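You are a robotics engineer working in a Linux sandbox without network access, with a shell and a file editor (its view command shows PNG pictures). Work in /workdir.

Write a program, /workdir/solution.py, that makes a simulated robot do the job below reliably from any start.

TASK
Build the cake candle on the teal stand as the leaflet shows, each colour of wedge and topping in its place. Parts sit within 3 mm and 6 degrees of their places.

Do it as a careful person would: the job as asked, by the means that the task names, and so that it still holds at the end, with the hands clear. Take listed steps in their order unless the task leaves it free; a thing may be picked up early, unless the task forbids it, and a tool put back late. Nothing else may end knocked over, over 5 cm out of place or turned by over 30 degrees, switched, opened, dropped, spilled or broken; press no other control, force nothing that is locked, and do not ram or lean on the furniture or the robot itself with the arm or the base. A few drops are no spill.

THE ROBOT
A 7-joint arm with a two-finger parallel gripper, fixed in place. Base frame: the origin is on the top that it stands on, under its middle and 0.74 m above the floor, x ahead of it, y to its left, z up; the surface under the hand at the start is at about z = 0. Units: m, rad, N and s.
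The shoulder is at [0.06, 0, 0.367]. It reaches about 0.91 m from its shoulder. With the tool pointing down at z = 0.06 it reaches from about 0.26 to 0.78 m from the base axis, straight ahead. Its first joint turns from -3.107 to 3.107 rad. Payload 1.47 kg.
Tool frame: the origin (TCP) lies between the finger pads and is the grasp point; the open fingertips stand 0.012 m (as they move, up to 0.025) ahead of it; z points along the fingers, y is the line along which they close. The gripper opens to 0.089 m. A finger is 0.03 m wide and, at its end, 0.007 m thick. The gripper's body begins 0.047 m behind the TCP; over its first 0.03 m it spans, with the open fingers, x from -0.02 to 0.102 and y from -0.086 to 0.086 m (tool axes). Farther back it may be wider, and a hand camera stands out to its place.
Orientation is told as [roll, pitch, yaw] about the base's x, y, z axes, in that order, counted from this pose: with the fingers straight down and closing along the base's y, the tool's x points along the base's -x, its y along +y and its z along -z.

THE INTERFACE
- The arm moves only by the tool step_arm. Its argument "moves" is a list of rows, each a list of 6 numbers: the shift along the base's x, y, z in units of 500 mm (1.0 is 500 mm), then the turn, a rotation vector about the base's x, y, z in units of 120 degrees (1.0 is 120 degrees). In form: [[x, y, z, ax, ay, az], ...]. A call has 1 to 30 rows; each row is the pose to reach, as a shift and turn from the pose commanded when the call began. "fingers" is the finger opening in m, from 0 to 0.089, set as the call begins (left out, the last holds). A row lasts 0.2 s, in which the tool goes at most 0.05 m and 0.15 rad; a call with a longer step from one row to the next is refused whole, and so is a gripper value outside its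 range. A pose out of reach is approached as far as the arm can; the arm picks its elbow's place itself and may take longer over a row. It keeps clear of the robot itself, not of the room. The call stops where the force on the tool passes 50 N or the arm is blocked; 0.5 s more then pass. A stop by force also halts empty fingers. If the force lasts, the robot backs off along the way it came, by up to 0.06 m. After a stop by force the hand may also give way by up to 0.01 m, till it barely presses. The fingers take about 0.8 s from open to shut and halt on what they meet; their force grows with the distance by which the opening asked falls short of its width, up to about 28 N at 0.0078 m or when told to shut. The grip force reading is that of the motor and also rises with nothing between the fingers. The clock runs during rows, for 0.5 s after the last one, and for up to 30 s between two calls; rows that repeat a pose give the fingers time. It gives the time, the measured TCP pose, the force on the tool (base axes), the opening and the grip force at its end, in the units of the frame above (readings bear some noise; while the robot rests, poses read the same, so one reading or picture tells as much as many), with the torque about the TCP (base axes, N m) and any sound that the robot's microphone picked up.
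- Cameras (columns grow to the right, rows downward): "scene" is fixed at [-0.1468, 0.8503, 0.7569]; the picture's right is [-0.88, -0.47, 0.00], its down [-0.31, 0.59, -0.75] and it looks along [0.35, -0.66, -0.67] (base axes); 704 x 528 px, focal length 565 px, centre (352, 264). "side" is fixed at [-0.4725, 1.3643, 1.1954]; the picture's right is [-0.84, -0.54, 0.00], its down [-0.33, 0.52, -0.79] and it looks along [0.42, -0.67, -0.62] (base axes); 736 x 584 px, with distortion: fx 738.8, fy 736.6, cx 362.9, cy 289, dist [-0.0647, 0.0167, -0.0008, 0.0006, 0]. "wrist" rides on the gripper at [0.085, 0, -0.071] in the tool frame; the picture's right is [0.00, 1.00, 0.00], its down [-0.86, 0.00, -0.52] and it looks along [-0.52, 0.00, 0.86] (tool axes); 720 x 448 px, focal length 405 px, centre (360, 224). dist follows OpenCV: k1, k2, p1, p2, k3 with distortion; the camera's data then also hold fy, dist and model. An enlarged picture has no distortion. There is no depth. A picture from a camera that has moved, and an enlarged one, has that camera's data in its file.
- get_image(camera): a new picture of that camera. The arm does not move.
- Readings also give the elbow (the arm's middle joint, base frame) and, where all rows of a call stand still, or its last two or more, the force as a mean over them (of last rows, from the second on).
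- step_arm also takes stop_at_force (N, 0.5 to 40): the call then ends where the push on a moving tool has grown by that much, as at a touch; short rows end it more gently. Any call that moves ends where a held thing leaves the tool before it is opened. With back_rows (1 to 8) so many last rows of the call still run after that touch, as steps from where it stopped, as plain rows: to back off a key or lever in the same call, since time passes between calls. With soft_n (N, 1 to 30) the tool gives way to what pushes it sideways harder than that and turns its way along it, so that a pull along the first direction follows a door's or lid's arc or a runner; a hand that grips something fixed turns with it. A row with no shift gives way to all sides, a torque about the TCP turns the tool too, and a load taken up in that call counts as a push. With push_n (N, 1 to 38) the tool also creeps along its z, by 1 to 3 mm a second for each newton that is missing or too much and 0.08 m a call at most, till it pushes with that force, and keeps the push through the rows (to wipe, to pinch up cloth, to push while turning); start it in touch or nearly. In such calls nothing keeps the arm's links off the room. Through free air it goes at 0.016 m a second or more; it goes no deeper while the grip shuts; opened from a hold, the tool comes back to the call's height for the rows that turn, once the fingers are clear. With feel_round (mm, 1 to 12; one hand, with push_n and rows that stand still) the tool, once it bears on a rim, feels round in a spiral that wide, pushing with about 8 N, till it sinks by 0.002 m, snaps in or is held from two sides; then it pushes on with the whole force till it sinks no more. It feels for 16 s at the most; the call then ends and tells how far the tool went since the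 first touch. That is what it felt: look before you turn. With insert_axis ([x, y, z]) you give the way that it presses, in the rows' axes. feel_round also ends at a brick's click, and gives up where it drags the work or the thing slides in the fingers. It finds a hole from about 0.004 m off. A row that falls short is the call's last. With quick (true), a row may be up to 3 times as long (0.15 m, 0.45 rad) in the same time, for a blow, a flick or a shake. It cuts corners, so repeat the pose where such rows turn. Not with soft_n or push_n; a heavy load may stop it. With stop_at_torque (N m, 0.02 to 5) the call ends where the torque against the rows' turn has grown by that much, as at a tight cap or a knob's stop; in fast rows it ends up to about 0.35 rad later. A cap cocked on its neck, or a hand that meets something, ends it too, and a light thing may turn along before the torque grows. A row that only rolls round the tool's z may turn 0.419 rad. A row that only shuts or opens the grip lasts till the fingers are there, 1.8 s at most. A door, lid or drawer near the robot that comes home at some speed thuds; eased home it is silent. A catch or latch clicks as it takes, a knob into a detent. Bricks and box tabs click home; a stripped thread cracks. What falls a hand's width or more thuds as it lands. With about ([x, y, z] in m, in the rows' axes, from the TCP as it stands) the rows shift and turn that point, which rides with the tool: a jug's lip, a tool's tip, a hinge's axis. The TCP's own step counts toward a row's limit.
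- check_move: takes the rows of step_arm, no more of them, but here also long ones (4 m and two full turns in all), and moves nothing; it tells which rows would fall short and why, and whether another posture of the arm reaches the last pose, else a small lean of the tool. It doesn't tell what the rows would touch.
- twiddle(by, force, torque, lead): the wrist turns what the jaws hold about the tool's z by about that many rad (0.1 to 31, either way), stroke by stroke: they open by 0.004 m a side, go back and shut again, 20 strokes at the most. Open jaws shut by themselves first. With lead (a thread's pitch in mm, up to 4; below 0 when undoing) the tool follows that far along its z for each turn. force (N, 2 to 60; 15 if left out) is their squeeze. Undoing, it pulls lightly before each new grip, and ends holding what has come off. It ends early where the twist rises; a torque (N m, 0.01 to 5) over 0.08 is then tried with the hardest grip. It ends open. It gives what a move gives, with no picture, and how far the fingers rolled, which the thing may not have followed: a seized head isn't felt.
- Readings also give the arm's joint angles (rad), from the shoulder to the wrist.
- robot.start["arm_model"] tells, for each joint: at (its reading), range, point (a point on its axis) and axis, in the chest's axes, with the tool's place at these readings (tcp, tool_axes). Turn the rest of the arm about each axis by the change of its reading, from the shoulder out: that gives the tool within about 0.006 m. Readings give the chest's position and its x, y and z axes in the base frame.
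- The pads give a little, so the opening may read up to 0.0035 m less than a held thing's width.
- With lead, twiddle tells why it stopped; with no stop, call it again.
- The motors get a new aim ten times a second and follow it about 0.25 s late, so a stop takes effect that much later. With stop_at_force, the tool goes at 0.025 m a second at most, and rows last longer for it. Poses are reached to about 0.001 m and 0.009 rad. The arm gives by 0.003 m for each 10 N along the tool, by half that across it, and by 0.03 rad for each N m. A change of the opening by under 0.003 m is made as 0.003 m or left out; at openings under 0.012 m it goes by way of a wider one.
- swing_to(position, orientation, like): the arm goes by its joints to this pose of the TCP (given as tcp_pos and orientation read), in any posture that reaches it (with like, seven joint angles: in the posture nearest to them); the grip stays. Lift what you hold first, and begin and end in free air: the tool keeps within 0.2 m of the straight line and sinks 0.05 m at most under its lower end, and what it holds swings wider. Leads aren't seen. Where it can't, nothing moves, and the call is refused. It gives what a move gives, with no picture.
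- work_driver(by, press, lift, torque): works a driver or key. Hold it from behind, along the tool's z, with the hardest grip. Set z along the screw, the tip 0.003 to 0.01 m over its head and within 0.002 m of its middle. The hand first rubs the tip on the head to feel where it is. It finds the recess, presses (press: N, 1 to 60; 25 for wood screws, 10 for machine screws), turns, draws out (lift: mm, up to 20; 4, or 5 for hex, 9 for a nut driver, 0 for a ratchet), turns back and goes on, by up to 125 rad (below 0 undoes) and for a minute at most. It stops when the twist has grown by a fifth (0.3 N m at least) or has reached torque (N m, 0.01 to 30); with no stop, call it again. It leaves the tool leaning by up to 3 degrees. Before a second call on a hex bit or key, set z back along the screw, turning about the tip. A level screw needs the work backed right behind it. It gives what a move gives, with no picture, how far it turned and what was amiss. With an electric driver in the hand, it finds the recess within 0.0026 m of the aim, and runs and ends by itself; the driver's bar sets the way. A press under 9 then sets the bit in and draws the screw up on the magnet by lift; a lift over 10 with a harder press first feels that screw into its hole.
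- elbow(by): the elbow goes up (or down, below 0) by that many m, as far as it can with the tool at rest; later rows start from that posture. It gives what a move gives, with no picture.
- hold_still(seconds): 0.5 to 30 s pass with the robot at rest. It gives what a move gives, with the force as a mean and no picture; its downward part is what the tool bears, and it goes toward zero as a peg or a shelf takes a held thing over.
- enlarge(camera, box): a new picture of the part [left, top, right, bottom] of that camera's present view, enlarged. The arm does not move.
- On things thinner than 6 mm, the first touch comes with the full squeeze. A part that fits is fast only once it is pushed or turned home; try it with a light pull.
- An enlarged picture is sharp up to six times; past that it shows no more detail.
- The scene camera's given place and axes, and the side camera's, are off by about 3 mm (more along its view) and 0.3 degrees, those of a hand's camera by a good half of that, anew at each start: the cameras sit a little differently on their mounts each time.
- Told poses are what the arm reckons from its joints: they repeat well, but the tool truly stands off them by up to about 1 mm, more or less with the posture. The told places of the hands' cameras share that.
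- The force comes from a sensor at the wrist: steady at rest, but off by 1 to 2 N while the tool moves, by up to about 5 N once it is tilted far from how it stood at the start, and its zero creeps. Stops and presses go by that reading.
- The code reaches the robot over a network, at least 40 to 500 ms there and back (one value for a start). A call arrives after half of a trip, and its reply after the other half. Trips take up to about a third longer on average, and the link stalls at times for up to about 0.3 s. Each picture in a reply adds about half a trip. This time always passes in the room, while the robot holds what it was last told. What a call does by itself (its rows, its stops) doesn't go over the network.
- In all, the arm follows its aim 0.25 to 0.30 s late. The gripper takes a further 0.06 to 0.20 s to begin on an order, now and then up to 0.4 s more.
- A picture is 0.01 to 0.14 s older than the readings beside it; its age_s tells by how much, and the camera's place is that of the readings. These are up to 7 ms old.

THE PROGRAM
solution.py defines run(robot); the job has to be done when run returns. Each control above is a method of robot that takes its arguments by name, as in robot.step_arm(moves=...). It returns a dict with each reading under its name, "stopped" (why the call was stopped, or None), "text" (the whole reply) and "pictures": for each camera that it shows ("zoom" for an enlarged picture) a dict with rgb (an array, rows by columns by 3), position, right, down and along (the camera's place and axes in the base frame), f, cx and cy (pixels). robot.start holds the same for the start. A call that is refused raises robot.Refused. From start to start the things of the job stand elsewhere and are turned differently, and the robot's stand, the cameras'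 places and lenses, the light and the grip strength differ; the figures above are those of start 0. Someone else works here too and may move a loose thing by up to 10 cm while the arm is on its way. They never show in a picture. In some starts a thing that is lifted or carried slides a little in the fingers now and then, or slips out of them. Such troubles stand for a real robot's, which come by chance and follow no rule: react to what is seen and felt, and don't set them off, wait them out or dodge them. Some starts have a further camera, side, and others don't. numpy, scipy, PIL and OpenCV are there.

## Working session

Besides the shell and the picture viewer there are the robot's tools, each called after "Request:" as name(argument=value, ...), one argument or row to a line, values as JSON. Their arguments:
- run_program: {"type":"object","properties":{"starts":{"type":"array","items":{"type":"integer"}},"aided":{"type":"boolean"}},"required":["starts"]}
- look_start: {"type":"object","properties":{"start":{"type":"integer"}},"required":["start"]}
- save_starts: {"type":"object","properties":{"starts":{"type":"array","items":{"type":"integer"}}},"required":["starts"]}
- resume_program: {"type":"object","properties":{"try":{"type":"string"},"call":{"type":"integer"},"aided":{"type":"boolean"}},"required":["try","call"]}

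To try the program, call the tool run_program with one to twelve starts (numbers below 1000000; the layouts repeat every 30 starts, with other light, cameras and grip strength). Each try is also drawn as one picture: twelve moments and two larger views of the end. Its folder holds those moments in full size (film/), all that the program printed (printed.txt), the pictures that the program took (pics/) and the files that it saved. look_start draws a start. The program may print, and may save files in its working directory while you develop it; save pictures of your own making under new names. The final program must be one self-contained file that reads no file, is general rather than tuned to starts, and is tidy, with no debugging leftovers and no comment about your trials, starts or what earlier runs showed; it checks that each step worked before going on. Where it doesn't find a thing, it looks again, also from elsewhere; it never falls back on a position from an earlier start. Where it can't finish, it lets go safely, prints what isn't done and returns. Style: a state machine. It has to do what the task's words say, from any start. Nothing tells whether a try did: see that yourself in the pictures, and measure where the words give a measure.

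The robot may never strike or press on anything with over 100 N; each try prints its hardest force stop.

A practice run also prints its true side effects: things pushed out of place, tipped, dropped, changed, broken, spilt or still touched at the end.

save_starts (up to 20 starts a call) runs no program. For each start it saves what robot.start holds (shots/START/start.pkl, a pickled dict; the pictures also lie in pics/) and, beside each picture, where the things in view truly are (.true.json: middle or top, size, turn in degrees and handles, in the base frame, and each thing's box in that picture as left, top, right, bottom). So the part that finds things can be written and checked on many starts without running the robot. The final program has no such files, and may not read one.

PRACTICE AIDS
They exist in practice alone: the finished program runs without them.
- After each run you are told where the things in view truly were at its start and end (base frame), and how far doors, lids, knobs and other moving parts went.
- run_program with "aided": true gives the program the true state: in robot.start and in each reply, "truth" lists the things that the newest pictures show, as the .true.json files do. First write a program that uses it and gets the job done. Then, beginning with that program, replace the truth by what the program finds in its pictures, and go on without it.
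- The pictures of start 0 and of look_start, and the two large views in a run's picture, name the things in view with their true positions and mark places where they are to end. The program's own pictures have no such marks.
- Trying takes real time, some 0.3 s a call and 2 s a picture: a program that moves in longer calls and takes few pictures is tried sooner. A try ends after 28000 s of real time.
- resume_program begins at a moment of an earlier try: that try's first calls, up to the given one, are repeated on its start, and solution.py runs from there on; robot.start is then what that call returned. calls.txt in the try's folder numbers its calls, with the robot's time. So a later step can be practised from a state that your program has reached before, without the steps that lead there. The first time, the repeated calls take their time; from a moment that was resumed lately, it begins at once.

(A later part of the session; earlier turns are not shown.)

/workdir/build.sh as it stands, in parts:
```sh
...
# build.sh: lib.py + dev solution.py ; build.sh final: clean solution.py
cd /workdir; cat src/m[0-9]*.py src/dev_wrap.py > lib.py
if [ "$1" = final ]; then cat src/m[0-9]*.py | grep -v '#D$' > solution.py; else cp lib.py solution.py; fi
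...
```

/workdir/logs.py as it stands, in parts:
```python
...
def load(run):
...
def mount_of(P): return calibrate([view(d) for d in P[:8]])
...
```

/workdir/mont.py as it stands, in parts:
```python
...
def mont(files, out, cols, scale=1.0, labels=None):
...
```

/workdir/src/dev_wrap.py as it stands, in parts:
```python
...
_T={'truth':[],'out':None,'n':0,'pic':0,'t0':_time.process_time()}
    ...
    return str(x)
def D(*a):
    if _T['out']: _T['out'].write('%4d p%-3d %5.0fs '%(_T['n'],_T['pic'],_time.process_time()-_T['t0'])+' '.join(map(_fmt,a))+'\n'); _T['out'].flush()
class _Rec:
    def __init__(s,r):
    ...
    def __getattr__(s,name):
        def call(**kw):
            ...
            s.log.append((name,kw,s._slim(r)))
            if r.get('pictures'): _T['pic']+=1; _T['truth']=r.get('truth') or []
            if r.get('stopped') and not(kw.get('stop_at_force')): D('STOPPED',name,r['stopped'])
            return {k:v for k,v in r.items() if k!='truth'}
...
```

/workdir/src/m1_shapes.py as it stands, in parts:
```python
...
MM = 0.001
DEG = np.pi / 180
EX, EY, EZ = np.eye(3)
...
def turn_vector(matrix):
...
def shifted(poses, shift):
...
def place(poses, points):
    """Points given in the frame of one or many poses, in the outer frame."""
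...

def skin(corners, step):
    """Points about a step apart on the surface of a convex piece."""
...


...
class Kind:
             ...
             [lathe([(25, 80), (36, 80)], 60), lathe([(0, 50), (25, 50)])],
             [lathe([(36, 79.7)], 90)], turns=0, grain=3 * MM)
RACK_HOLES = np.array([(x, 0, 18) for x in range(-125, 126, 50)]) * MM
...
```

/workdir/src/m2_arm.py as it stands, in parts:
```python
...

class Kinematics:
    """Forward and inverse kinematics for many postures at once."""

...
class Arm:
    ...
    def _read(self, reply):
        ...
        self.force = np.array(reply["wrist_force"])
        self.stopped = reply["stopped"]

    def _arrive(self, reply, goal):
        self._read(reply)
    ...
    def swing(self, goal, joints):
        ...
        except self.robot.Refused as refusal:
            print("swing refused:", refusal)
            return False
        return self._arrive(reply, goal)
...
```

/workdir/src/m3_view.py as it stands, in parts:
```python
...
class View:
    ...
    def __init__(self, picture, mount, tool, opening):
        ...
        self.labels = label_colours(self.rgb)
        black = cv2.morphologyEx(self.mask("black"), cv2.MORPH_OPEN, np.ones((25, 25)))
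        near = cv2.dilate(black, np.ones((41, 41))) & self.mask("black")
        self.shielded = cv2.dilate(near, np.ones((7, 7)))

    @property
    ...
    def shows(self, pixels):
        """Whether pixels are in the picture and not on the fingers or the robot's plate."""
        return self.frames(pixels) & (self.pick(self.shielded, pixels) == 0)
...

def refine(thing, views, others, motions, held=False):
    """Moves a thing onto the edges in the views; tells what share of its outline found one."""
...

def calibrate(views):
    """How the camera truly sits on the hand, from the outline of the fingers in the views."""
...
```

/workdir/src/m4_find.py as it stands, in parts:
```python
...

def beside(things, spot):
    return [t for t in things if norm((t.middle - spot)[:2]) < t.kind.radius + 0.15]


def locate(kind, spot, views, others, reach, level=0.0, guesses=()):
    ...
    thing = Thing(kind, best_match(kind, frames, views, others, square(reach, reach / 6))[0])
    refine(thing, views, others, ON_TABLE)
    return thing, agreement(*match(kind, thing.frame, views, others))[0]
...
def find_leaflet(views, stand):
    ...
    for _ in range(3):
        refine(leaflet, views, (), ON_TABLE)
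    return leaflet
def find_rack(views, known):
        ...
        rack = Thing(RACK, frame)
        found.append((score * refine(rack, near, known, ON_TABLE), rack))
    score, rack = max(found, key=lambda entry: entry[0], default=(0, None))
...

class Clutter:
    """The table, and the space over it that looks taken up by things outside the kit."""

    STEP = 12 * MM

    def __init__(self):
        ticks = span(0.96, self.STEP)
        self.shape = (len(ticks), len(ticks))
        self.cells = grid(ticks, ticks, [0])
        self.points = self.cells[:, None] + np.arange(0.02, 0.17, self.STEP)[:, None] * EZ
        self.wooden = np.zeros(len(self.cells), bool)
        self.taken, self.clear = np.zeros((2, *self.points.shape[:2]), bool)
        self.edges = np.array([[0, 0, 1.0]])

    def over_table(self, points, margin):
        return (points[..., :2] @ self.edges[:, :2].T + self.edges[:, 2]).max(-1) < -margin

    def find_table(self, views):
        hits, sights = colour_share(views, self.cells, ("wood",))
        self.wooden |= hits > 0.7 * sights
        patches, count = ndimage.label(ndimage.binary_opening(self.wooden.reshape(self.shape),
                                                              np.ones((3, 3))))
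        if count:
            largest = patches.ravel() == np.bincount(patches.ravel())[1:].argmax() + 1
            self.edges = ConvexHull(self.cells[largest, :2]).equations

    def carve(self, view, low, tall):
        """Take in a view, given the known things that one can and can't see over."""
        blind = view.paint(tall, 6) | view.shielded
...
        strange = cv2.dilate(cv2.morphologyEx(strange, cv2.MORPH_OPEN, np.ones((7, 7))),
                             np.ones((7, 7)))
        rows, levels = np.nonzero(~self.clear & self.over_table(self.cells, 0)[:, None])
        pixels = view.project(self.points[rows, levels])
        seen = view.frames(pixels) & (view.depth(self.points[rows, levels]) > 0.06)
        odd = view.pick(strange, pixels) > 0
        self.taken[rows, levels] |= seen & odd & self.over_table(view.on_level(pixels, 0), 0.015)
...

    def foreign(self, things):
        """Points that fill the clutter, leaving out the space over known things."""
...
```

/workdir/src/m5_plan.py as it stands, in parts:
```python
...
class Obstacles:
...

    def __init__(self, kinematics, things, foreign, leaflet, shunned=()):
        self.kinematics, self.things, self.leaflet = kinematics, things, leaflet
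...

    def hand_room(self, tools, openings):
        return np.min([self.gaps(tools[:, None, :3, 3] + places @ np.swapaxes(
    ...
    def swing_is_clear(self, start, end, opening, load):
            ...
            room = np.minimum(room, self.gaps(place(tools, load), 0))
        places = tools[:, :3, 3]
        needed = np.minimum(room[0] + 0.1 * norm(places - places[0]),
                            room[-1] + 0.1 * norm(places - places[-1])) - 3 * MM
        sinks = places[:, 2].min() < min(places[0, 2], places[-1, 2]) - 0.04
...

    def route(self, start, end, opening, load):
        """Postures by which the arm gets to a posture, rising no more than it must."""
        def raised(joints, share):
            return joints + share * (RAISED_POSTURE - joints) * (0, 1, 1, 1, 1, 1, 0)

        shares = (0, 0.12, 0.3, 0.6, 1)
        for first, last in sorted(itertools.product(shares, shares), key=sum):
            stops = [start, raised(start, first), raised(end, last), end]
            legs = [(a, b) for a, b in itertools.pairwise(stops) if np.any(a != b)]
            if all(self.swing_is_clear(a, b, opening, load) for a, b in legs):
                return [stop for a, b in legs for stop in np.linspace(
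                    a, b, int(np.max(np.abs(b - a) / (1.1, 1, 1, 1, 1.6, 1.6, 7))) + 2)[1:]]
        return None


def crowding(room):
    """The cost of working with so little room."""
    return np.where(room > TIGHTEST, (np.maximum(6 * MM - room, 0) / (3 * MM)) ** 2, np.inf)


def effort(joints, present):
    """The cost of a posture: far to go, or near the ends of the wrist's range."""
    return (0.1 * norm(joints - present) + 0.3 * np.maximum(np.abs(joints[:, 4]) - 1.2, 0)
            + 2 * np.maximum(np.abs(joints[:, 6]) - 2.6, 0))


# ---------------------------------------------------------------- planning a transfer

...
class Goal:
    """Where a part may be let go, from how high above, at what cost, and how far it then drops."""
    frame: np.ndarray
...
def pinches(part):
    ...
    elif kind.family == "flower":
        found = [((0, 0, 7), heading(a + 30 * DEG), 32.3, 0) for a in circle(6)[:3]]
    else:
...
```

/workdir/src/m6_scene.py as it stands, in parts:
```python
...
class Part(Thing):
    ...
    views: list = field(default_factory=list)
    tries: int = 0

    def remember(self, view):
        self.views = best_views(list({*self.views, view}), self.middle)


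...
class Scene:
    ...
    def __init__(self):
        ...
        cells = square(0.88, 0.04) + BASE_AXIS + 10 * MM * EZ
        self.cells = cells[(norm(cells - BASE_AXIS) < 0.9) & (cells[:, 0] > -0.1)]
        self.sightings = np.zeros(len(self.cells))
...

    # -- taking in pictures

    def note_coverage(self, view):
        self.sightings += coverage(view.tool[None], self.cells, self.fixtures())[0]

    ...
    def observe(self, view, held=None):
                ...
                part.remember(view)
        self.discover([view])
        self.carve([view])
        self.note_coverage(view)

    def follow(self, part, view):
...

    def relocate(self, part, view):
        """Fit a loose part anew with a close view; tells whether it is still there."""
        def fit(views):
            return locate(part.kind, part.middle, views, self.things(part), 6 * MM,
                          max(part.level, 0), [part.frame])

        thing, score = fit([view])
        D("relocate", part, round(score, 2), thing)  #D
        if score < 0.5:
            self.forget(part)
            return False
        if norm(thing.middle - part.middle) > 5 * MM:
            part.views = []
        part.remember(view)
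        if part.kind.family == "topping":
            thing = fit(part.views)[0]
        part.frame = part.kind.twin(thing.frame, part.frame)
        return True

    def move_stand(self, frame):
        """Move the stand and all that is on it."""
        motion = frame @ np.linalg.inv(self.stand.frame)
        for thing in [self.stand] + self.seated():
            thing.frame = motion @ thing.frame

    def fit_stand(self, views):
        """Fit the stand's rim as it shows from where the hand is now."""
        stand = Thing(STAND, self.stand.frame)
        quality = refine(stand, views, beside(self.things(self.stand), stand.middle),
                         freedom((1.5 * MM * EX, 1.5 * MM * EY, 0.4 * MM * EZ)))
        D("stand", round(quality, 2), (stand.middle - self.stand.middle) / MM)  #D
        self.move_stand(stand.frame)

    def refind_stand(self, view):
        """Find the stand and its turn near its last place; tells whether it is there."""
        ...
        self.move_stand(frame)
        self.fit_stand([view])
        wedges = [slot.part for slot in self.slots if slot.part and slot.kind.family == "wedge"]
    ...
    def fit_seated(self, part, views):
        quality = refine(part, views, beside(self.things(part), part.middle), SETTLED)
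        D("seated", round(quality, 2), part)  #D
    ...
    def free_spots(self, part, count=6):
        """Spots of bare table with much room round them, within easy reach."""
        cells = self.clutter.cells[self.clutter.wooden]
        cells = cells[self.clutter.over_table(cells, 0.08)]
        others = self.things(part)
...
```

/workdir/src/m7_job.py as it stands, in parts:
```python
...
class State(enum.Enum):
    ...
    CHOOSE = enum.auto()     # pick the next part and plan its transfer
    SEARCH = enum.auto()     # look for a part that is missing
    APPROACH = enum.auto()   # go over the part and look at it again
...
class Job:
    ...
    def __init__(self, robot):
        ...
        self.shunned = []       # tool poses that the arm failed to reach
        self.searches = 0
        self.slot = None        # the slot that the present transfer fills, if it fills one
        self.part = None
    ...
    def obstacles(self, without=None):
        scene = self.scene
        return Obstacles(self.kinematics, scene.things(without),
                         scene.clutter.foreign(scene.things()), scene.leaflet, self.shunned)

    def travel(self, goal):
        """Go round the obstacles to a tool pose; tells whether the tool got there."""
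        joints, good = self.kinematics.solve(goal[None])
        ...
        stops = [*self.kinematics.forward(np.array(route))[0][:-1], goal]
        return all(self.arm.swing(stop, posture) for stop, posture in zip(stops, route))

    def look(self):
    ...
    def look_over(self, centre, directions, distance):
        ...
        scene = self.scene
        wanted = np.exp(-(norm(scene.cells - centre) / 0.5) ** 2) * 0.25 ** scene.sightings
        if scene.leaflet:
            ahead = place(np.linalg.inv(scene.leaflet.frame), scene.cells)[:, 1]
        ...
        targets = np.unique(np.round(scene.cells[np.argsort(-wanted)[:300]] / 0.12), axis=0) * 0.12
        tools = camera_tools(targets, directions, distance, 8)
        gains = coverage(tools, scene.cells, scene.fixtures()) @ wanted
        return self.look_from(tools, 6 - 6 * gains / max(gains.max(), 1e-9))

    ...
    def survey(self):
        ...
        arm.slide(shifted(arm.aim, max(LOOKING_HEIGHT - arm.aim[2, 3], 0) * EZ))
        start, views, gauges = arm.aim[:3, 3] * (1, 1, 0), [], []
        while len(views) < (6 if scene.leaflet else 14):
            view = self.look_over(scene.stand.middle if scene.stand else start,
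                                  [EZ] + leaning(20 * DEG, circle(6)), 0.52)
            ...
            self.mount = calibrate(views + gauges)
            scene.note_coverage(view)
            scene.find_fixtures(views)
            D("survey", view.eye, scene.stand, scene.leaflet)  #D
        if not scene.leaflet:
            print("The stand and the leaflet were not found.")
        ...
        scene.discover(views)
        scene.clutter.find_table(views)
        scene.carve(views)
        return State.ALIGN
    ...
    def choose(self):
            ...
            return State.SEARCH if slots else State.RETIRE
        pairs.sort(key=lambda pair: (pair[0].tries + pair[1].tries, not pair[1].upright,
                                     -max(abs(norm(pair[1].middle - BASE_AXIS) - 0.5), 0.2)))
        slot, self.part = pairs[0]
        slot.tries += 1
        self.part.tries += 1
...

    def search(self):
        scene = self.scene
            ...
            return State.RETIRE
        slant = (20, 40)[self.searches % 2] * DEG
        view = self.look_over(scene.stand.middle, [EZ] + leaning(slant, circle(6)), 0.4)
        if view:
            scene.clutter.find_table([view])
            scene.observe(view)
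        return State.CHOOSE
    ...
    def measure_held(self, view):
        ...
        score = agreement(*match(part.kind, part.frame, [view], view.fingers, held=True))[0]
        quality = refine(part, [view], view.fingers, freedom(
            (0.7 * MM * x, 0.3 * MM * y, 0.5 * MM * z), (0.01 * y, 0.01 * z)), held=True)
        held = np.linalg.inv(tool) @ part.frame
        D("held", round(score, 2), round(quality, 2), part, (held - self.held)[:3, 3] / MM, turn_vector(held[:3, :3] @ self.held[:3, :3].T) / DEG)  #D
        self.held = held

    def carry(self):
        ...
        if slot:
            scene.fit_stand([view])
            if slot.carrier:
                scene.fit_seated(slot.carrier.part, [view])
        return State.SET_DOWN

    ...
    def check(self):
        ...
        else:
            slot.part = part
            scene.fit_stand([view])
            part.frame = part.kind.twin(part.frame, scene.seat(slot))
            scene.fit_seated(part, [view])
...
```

```bash
cd /workdir && python3 - <<'EOF'
def sub(p,*pairs):
    s=open(p).read()
    for a,b in zip(pairs[::2],pairs[1::2]):
        assert a in s,(p,a[:60]); s=s.replace(a,b)
    open(p,'w').write(s)
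def cut(p,start,end,new):
    s=open(p).read(); a=s.index(start); b=s.index(end,a) if end else len(s)
    open(p,'w').write(s[:a]+new+s[b:])
import inspect
open('ed.py','w').write('''def sub(p,*pairs):
    p='/workdir/src/'+p; s=open(p).read()
    for a,b in zip(pairs[::2],pairs[1::2]):
        assert a in s,(p,a[:80]); s=s.replace(a,b)
    open(p,'w').write(s)
def cut(p,start,end,new):
    p='/workdir/src/'+p; s=open(p).read(); a=s.index(start); b=s.index(end,a) if end else len(s)
    open(p,'w').write(s[:a]+new+s[b:])
''')
EOF
python3 - <<'EOF'
from ed import *
sub('m1_shapes.py','[lathe([(36, 79.7)], 90)]','[lathe([(26, 77), (29, 80), (34, 80), (36, 78)], 72)]')
cut('m3_view.py','def refine(','def calibrate','''def refine(things, views, others, motions, held=False):
    """Moves things as one body onto the edges in the views; tells what share of their
    outlines found an edge."""
    starts, centre = [thing.frame for thing in things], things[0].middle
    amounts = np.zeros(motions.shape[1])
    for reach in (4, 3, 2, 2):
        points, slopes, offsets, clear = (np.concatenate(column) for column in zip(*[
            edges(thing, view, [t for t in (*others, *things) if t is not thing], reach, held)
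            for thing in things for view in views]))
        slopes = np.hstack([slopes, np.cross(points - things[0].middle, slopes)]) @ motions
        step, trust = robust_step(slopes, offsets, clear, amounts)
        amounts += step
        for thing, start in zip(things, starts):
            thing.frame = twist(start, centre, motions @ amounts)
    return trust.sum() / max(len(trust), 30)


''')
sub('m3_view.py','''        black = cv2.morphologyEx(self.mask("black"), cv2.MORPH_OPEN, np.ones((25, 25)))
        near = cv2.dilate(black, np.ones((41, 41))) & self.mask("black")
        self.shielded = cv2.dilate(near, np.ones((7, 7)))
''','''        self.shielded = self.paint(self.fingers, 3) | self.paint(links_at(tool, opening), 6)
''','''"""Whether pixels are in the picture and not on the fingers or the robot's plate."""''','''"""Whether pixels are in the picture and not on the hand."""''')
sub('m2_arm.py','''class Kinematics:''','''def links_at(tool, opening):
    """The knuckles and links behind the fingers, as the hand's camera sees them."""
    heel = np.array([0, opening / 2, fingertip(opening)])
    corners = np.vstack([heel + box((-11, 13), (5, 22), (-27, -48)),
                         box((-11, 13), (0, 12), (-40, -65)) + (42 * MM + 0.36 * opening) * EY])
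    return [Thing(Kind("link", "finger", "black", [corners * (1, side, 1)], []), tool)
            for side in (1, -1)]


class Kinematics:''')
sub('m4_find.py','refine(thing, views, others, ON_TABLE)','refine([thing], views, others, ON_TABLE)',
 'refine(leaflet, views','refine([leaflet], views','refine(rack, near','refine([rack], near',
 '''def beside(things, spot):
    return [t for t in things if norm((t.middle - spot)[:2]) < t.kind.radius + 0.15]
''','''def beside(things, spot):
    """The things that are near enough to a spot, or high enough, to hide it."""
    return [t for t in things if norm((t.middle - spot)[:2]) < t.kind.radius + 3 * t.middle[2] + 0.05]
''')
cut('m4_find.py','class Clutter',None,'''class Clutter:
    """The table, and the space over it that looks taken up by things outside the kit."""

    def __init__(self):
        ticks = span(0.96, 12 * MM)
        self.shape = (len(ticks), len(ticks))
        self.cells = grid(ticks, ticks, [0])
        heights = np.r_[20:140:12, 140:300:20] * MM
        self.points = self.cells[:, None] + heights[:, None] * EZ
        self.hits, self.sights = np.zeros((2, len(self.cells)))
        self.taken, self.clear = np.zeros((2, *self.points.shape[:2]), bool)
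        self.bare = np.zeros((0, 3))
        self.sides = np.array([[0, 0, 1.0]])

    def over_table(self, points, margin):
        return outside(self.sides, points) < -margin

    def find_table(self, view, things):
        hits, sights = colour_share([view], self.cells, ("wood",))
        self.hits += hits
        self.sights += sights * (view.pick(view.paint(things, 2), view.project(self.cells)) == 0)
        patches, count = ndimage.label(ndimage.binary_opening(
            (self.hits > 0.6 * self.sights).reshape(self.shape), np.ones((4, 4))))
        if count:
            sizes = np.bincount(patches.ravel())
            sizes[0] = 0
            self.bare = self.cells[sizes[patches.ravel()] > 0.2 * sizes.max()]
            self.sides = footprint(self.bare)

    def carve(self, view, low, tall):
        """Take in a view, given the known things that one can and can't see over."""
        blind = view.paint(tall, 6) | view.shielded
        strange = 1 - (view.paint(low, 5) | view.mask("wood") | blind)
        strange = cv2.dilate(cv2.morphologyEx(strange, cv2.MORPH_OPEN, np.ones((7, 7))),
                             np.ones((7, 7)))
        rows, levels = np.nonzero(~self.clear & self.over_table(self.cells, 0)[:, None])
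        pixels = view.project(self.points[rows, levels])
        seen = view.frames(pixels) & (view.depth(self.points[rows, levels]) > 0.06)
        odd = view.pick(strange, pixels) > 0
        self.clear[rows, levels] = seen & ~odd & (view.pick(blind, pixels) == 0)
        rows, levels, pixels = rows[seen & odd], levels[seen & odd], pixels[seen & odd]
        self.taken[rows, levels] |= self.over_table(view.on_level(pixels, 0), 0.015)

    def foreign(self, things):
        """Points that fill the clutter, which stands on the table and not on known things."""
        filled = self.taken & ~self.clear
        filled[:, 3:] = False
        for level in range(1, filled.shape[1]):
            filled[:, level] |= filled[:, level - 1] & ~self.clear[:, level]
        points = self.points[filled]
        points = points[self.over_table(points, 0.015)]
        for thing in things:
            points = points[outside(footprint(place(thing.frame, thing.kind.corners)), points)
                            > 15 * MM]
        return points
''')
sub('m1_shapes.py','''def skin(corners''','''def footprint(points):
    """The sides of the smallest convex patch of table under the points."""
    return ConvexHull(points[:, :2]).equations


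def outside(sides, points):
    """How far points lie outside the sides of a footprint."""
    return (points[..., :2] @ sides[:, :2].T + sides[:, 2]).max(-1)


def skin(corners''')
cut('m5_plan.py','    def __init__(self, kinematics, things, foreign','    def hand_room','''    def __init__(self, kinematics, things, foreign, sides, floor, shunned):
        """The hand has to stay within the sides of a footprint and over a floor."""
        self.kinematics, self.things, self.shunned = kinematics, things, shunned
        self.sides, self.floor = sides, floor
        self.tree = KDTree(np.vstack([place(t.frame, t.kind.cloud) for t in things] + [foreign]),
                           balanced_tree=False, compact_nodes=False)

    def gaps(self, centres, radius):
        gaps = self.tree.query(centres, eps=0.02, distance_upper_bound=radius + ROOMY)[0] - radius
        lowest = centres[..., 2].min(-1) - radius - self.floor
        return np.minimum.reduce([gaps.min(-1), lowest + np.clip(lowest - MM, -MM, 3 * MM),
                                  -outside(self.sides, centres).max(-1) - radius,
                                  np.full(len(centres), ROOMY)])

''')
cut('m5_plan.py','        places = tools[:, :3, 3]\n        needed','def crowding','''        places = tools[:, :3, 3]
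        needed = np.minimum(room[0] + 0.03 * norm(places - places[0]),
                            room[-1] + 0.03 * norm(places - places[-1])) - 3 * MM
        sinks = places[:, 2].min() < min(places[0, 2], places[-1, 2]) - 0.04
        return not sinks and np.all(room >= np.minimum(needed, 12 * MM))

    def retreats(self, joints):
        """Postures that take the hand farther and farther up and away from a posture."""
        tool = self.kinematics.forward(joints[None])[0]
        lifted, good = self.kinematics.solve(
            np.vstack([shifted(tool, height * EZ) for height in (0.05, 0.12)]), [joints] * 2)
        ways = [[], *([stop] for stop in lifted[good])]
        for share in (0.3, 0.6, 1):
            raised = joints + share * (RAISED_POSTURE - joints) * (0, 1, 1, 1, 1, 1, 0)
            ways += [[raised], [*lifted[good][-1:], raised]]
        return ways

    def route(self, start, end, opening, load):
        """Postures by which the arm gets to a posture, rising no more than it must."""
        @functools.cache
        def clear(first, second):
            return self.swing_is_clear(np.array(first), np.array(second), opening, load)

        ways = itertools.product(enumerate(self.retreats(start)), enumerate(self.retreats(end)))
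        for (_, out), (_, back) in sorted(ways, key=lambda way: way[0][0] + way[1][0]):
            legs = list(itertools.pairwise([start, *out, *back[::-1], end]))
            if all(clear(tuple(a), tuple(b)) for a, b in legs):
                return [stop for a, b in legs for stop in np.linspace(
                    a, b, int(np.max(np.abs(b - a) / (1.1, 1, 1, 1, 1.6, 1.6, 7))) + 2)[1:]]
        return None


''')
sub('m5_plan.py','heading(a + 30 * DEG), 32.3, 0) for a in circle(6)[:3]]','heading(a), 35, 0) for a in circle(12)[:6]]',
 '''    """Where a part may be let go''','''    """Where a part may be let go''')
sub('m6_scene.py','''        self.views = best_views(list({*self.views, view}), self.middle)
''','''        """Keep the nearest views, one from each direction."""
        kept = []
        for other in best_views([view] + self.views, self.middle, 9):
            if all(self.parallax(other, each) > 15 * DEG for each in kept):
                kept.append(other)
        self.views = kept[:4]

    def parallax(self, first, second):
        return np.arccos(min(unit(first.eye - self.middle) @ unit(second.eye - self.middle), 1))

    def close_views(self):
        return [view for view in self.views if norm(view.eye - self.middle) < 0.26]

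    @property
    def sure(self):
        """Whether it has been seen well enough to tell how it lies."""
        if self.kind.family != "topping":
            return True
        views = self.views if self.upright else self.close_views()
        return bool(self.close_views()) and any(
            self.parallax(*pair) > 35 * DEG for pair in itertools.combinations(views, 2))
''',
'''        self.cells = cells[(norm(cells - BASE_AXIS) < 0.9) & (cells[:, 0] > -0.1)]''','''        self.cells = cells[(norm(cells - BASE_AXIS) < 0.9) & (cells[:, 0] > -0.15)]''',
'''        self.discover([view])
        self.carve([view])
        self.note_coverage(view)
''','''        self.discover([view])
        self.map_table(view)
        self.carve([view])
''','''    def note_coverage(self, view):
''','''    def map_table(self, view):
        self.clutter.find_table(view, self.things())
''','''    # -- taking in pictures
''','''    def bounds(self, visited):
        """The sides within which there is no wall: round the table as far as it has been seen
        and where the hand has been, open towards the reader."""
        sides = footprint(np.vstack([self.clutter.bare, ROBOT.corners, visited]))
        if not self.leaflet:
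            return sides
        back, foot = self.leaflet.frame[:2, 1], self.leaflet.frame[:2, 3]
        return np.vstack([sides[sides[:, :2] @ back > -0.8],
                          np.r_[back, -back @ foot - WALL_BEHIND_LEAFLET]])

    # -- taking in pictures
''')
cut('m6_scene.py','    def relocate(','    def refind_stand','''    def relocate(self, part, view):
        """Fit a loose part anew with a close view; tells whether it is still there."""
        others = self.things(part)
        part.remember(view)
        for views in ([view, *(v for v in part.views if v is not view)], [view]):
            thing, score = locate(part.kind, part.middle, views, others, 9 * MM,
                                  max(part.level, 0), [part.frame])
            D("relocate", len(views), round(score, 2), thing)  #D
            if score > 0.5 and agreement(*match(part.kind, thing.frame, [view],
                                                beside(others, thing.middle)))[0] > 0.45:
                part.frame, part.views = part.kind.twin(thing.frame, part.frame), views
                return True
        self.forget(part)
        return False

    def move_stand(self, frame):
        """Move the stand and all that is on it."""
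        motion = frame @ np.linalg.inv(self.stand.frame)
        for thing in [self.stand] + self.seated():
            thing.frame = motion @ thing.frame

    def fit_cake(self, view):
        """Fit the stand with its wedges as they show from where the hand is now."""
        self.move_stand(shifted(self.stand.frame, -self.stand.frame[2, 3] * EZ))
        body = [self.stand] + [part for part in self.seated() if part.kind.family == "wedge"]
        copies = [Thing(thing.kind, thing.frame) for thing in body]
        others = beside([t for t in self.things() if t not in body], self.stand.middle)
        quality = refine(copies, [view], others, freedom((MM * EX, MM * EY, 0.2 * MM * EZ)))
        D("cake", round(quality, 2), (copies[0].middle - self.stand.middle) / MM, copies[0])  #D
        self.move_stand(copies[0].frame)

''')
sub('m6_scene.py','self.fit_stand([view])','self.fit_cake(view)','refine(part, views, beside','refine([part], views, beside',
'''        cells = self.clutter.cells[self.clutter.wooden]
        cells = cells[self.clutter.over_table(cells, 0.08)]''','''        cells = self.clutter.bare[self.clutter.over_table(self.clutter.bare, 0.08)]''')
sub('m7_job.py','''        return Obstacles(self.kinematics, scene.things(without),
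                         scene.clutter.foreign(scene.things()), scene.leaflet, self.shunned)
''','''        return Obstacles(self.kinematics, scene.things(without),
                         np.vstack([scene.clutter.foreign(scene.things()), self.bumps]),
                         scene.bounds(self.first_reach), 0 if scene.leaflet else 0.28,
                         self.shunned)
''','''        self.searches = 0
''','''        self.bumps = np.zeros((0, 3))       # where the hand has met something unseen
        self.first_reach = np.vstack([place(self.arm.tool, places.reshape(-1, 3))
                                      for places, _ in hand_balls([FULLY_OPEN])])
        self.searches = 0
''','''        return all(self.arm.swing(stop, posture) for stop, posture in zip(stops, route))
''','''        for stop, posture in zip(stops, route):
            before, joints = self.arm.aim, self.arm.joints
            if not self.arm.swing(stop, posture):
                if self.arm.bumped:
                    ahead = shifted(self.arm.tool, 0.02 * unit((stop - before)[:3, 3]))
                    self.bumps = np.vstack([self.bumps, place(ahead, BODY_BALLS[0][0] * MM),
                                            ahead[:3, 3]])
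                    self.arm.swing(before, joints)
                return False
        return True
''','''        wanted = np.exp(-(norm(scene.cells - centre) / 0.5) ** 2) * 0.25 ** scene.sightings
''','''        wanted = np.exp(-(norm(scene.cells - centre) / 0.55) ** 4) * 0.3 ** scene.sightings
''','''        tools = camera_tools(targets, directions, distance, 8)
''','''        tools = camera_tools(targets, directions, distance, 8)
        tools = tools[norm((tools[:, :3, 3] - centre)[:, :2]) < 0.55]
''','''        start, views, gauges = arm.aim[:3, 3] * (1, 1, 0), [], []
        while len(views) < (6 if scene.leaflet else 14):
''','''        start, views, gauges = arm.aim[:3, 3] * (1, 1, 0), [self.look()], []
        scene.map_table(views[0])
        while len(views) < (7 if scene.leaflet else 16):
''','''            scene.note_coverage(view)
            scene.find_fixtures(views)
''','''            scene.find_fixtures(views)
            scene.map_table(view)
''','''        scene.clutter.find_table(views)
''','','''            scene.clutter.find_table([view])
''','',
'''        pairs.sort(key=lambda pair: (pair[0].tries + pair[1].tries, not pair[1].upright,
                                     -max(abs(norm(pair[1].middle - BASE_AXIS) - 0.5), 0.2)))
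        slot, self.part = pairs[0]
''','''        slot, self.part = min(pairs, key=lambda pair: (pair[1].tries // 2, not pair[1].upright))
        if not self.part.sure and self.part.looks < 4:
            return State.INSPECT
''','''    def search(self):''','''    def inspect(self):
        part = self.part
        part.looks += 1
        self.arm.fingers(FULLY_OPEN)
        view = self.look_at(part, 0.18, 35 * DEG, part.close_views() or part.views[:1])
        if view:
            self.scene.relocate(part, view)
            self.scene.observe(view)
        return State.CHOOSE

    def search(self):''','''    SEARCH = enum''','''    INSPECT = enum.auto()    # look at it from another side to tell how it lies
    SEARCH = enum''',
'''        slant = (20, 40)''','''        self.arm.fingers(FULLY_OPEN)
        slant = (20, 40)''',
'''        quality = refine(part, [view], view.fingers, freedom(
            (0.7 * MM * x, 0.3 * MM * y, 0.5 * MM * z), (0.01 * y, 0.01 * z)), held=True)
        held = np.linalg.inv(tool) @ part.frame
        D("held", round(score, 2), round(quality, 2), part, (held - self.held)[:3, 3] / MM, turn_vector(held[:3, :3] @ self.held[:3, :3].T) / DEG)  #D
        self.held = held
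''','''        D("held", round(score, 2), part)  #D
        _T["held"] = part.kind.name, self.held  #D
''','''            scene.fit_stand([view])
            if slot.carrier:
                scene.fit_seated(slot.carrier.part, [view])
''','''            scene.fit_cake(view)
''','''            slot.part = part
            scene.fit_stand([view])
''','''            scene.fit_cake(view)
            slot.part = part
''')
sub('m6_scene.py','''    tries: int = 0

    def remember''','''    tries: int = 0
    looks: int = 0

    def remember''')
sub('m2_arm.py','''        self.stopped = reply["stopped"]
''','''        self.stopped = reply["stopped"]
        self.bumped = "force" in (self.stopped or "") or "block" in (self.stopped or "")
''','''            print("swing refused:", refusal)
''','''            print("A swing was refused:", refusal)
            self.bumped = False
''')
sub('dev_wrap.py',"""_T['truth']=r.get('truth') or []
""","""_T['truth']=r.get('truth') or []; _T['last']=len(s.log)-1; _T['log']=s.log
""","""def D(*a):
""","""def D(*a):
    if a[0]=='held' and 'log' in _T: _T['log'][_T['last']][2]['held']=(a[2].kind.name,a[2].frame.copy())
""")
sub('m7_job.py','''        _T["held"] = part.kind.name, self.held  #D
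''','')
EOF
./build.sh; python3 - <<'EOF'
from logs import *
P=load('009_start60'); M=mount_of(P)
ims=[]
for k in (9,17,33,41):
    v=view(P[k-1],M); im=v.rgb[:,:,::-1].copy(); c=cv2.findContours(v.shielded,cv2.RETR_LIST,cv2.CHAIN_APPROX_NONE)[0]; im=(255*(im/255)**.6).astype(np.uint8); cv2.drawContours(im,c,-1,(0,255,0),1); ims.append(im[180:])
mont(ims,'tmp/a.png',2,1.0)
EOF
```

```text
(no output)
```

```bash
cd /workdir; ls; wc -l src/*.py
```

```text
__pycache__
base0.py
bias.py
build.sh
colstat.py
colstat2.py
data.py
dev.py
ed.py
exp1.py
exp2.py
exp3.py
findtest.py
fingercal.py
geo.py
handview.py
layouts.py
leaf.py
lib.py
logs.py
mkexp.py
mont.py
pics
plantest.py
plotlay.py
replay.py
runs
shots
solution.py
src
start0
tmp
truth.py
v2.py
   52 src/dev_wrap.py
  308 src/m1_shapes.py
  154 src/m2_arm.py
  272 src/m3_view.py
  229 src/m4_find.py
  314 src/m5_plan.py
  265 src/m6_scene.py
  349 src/m7_job.py
 1943 total
```

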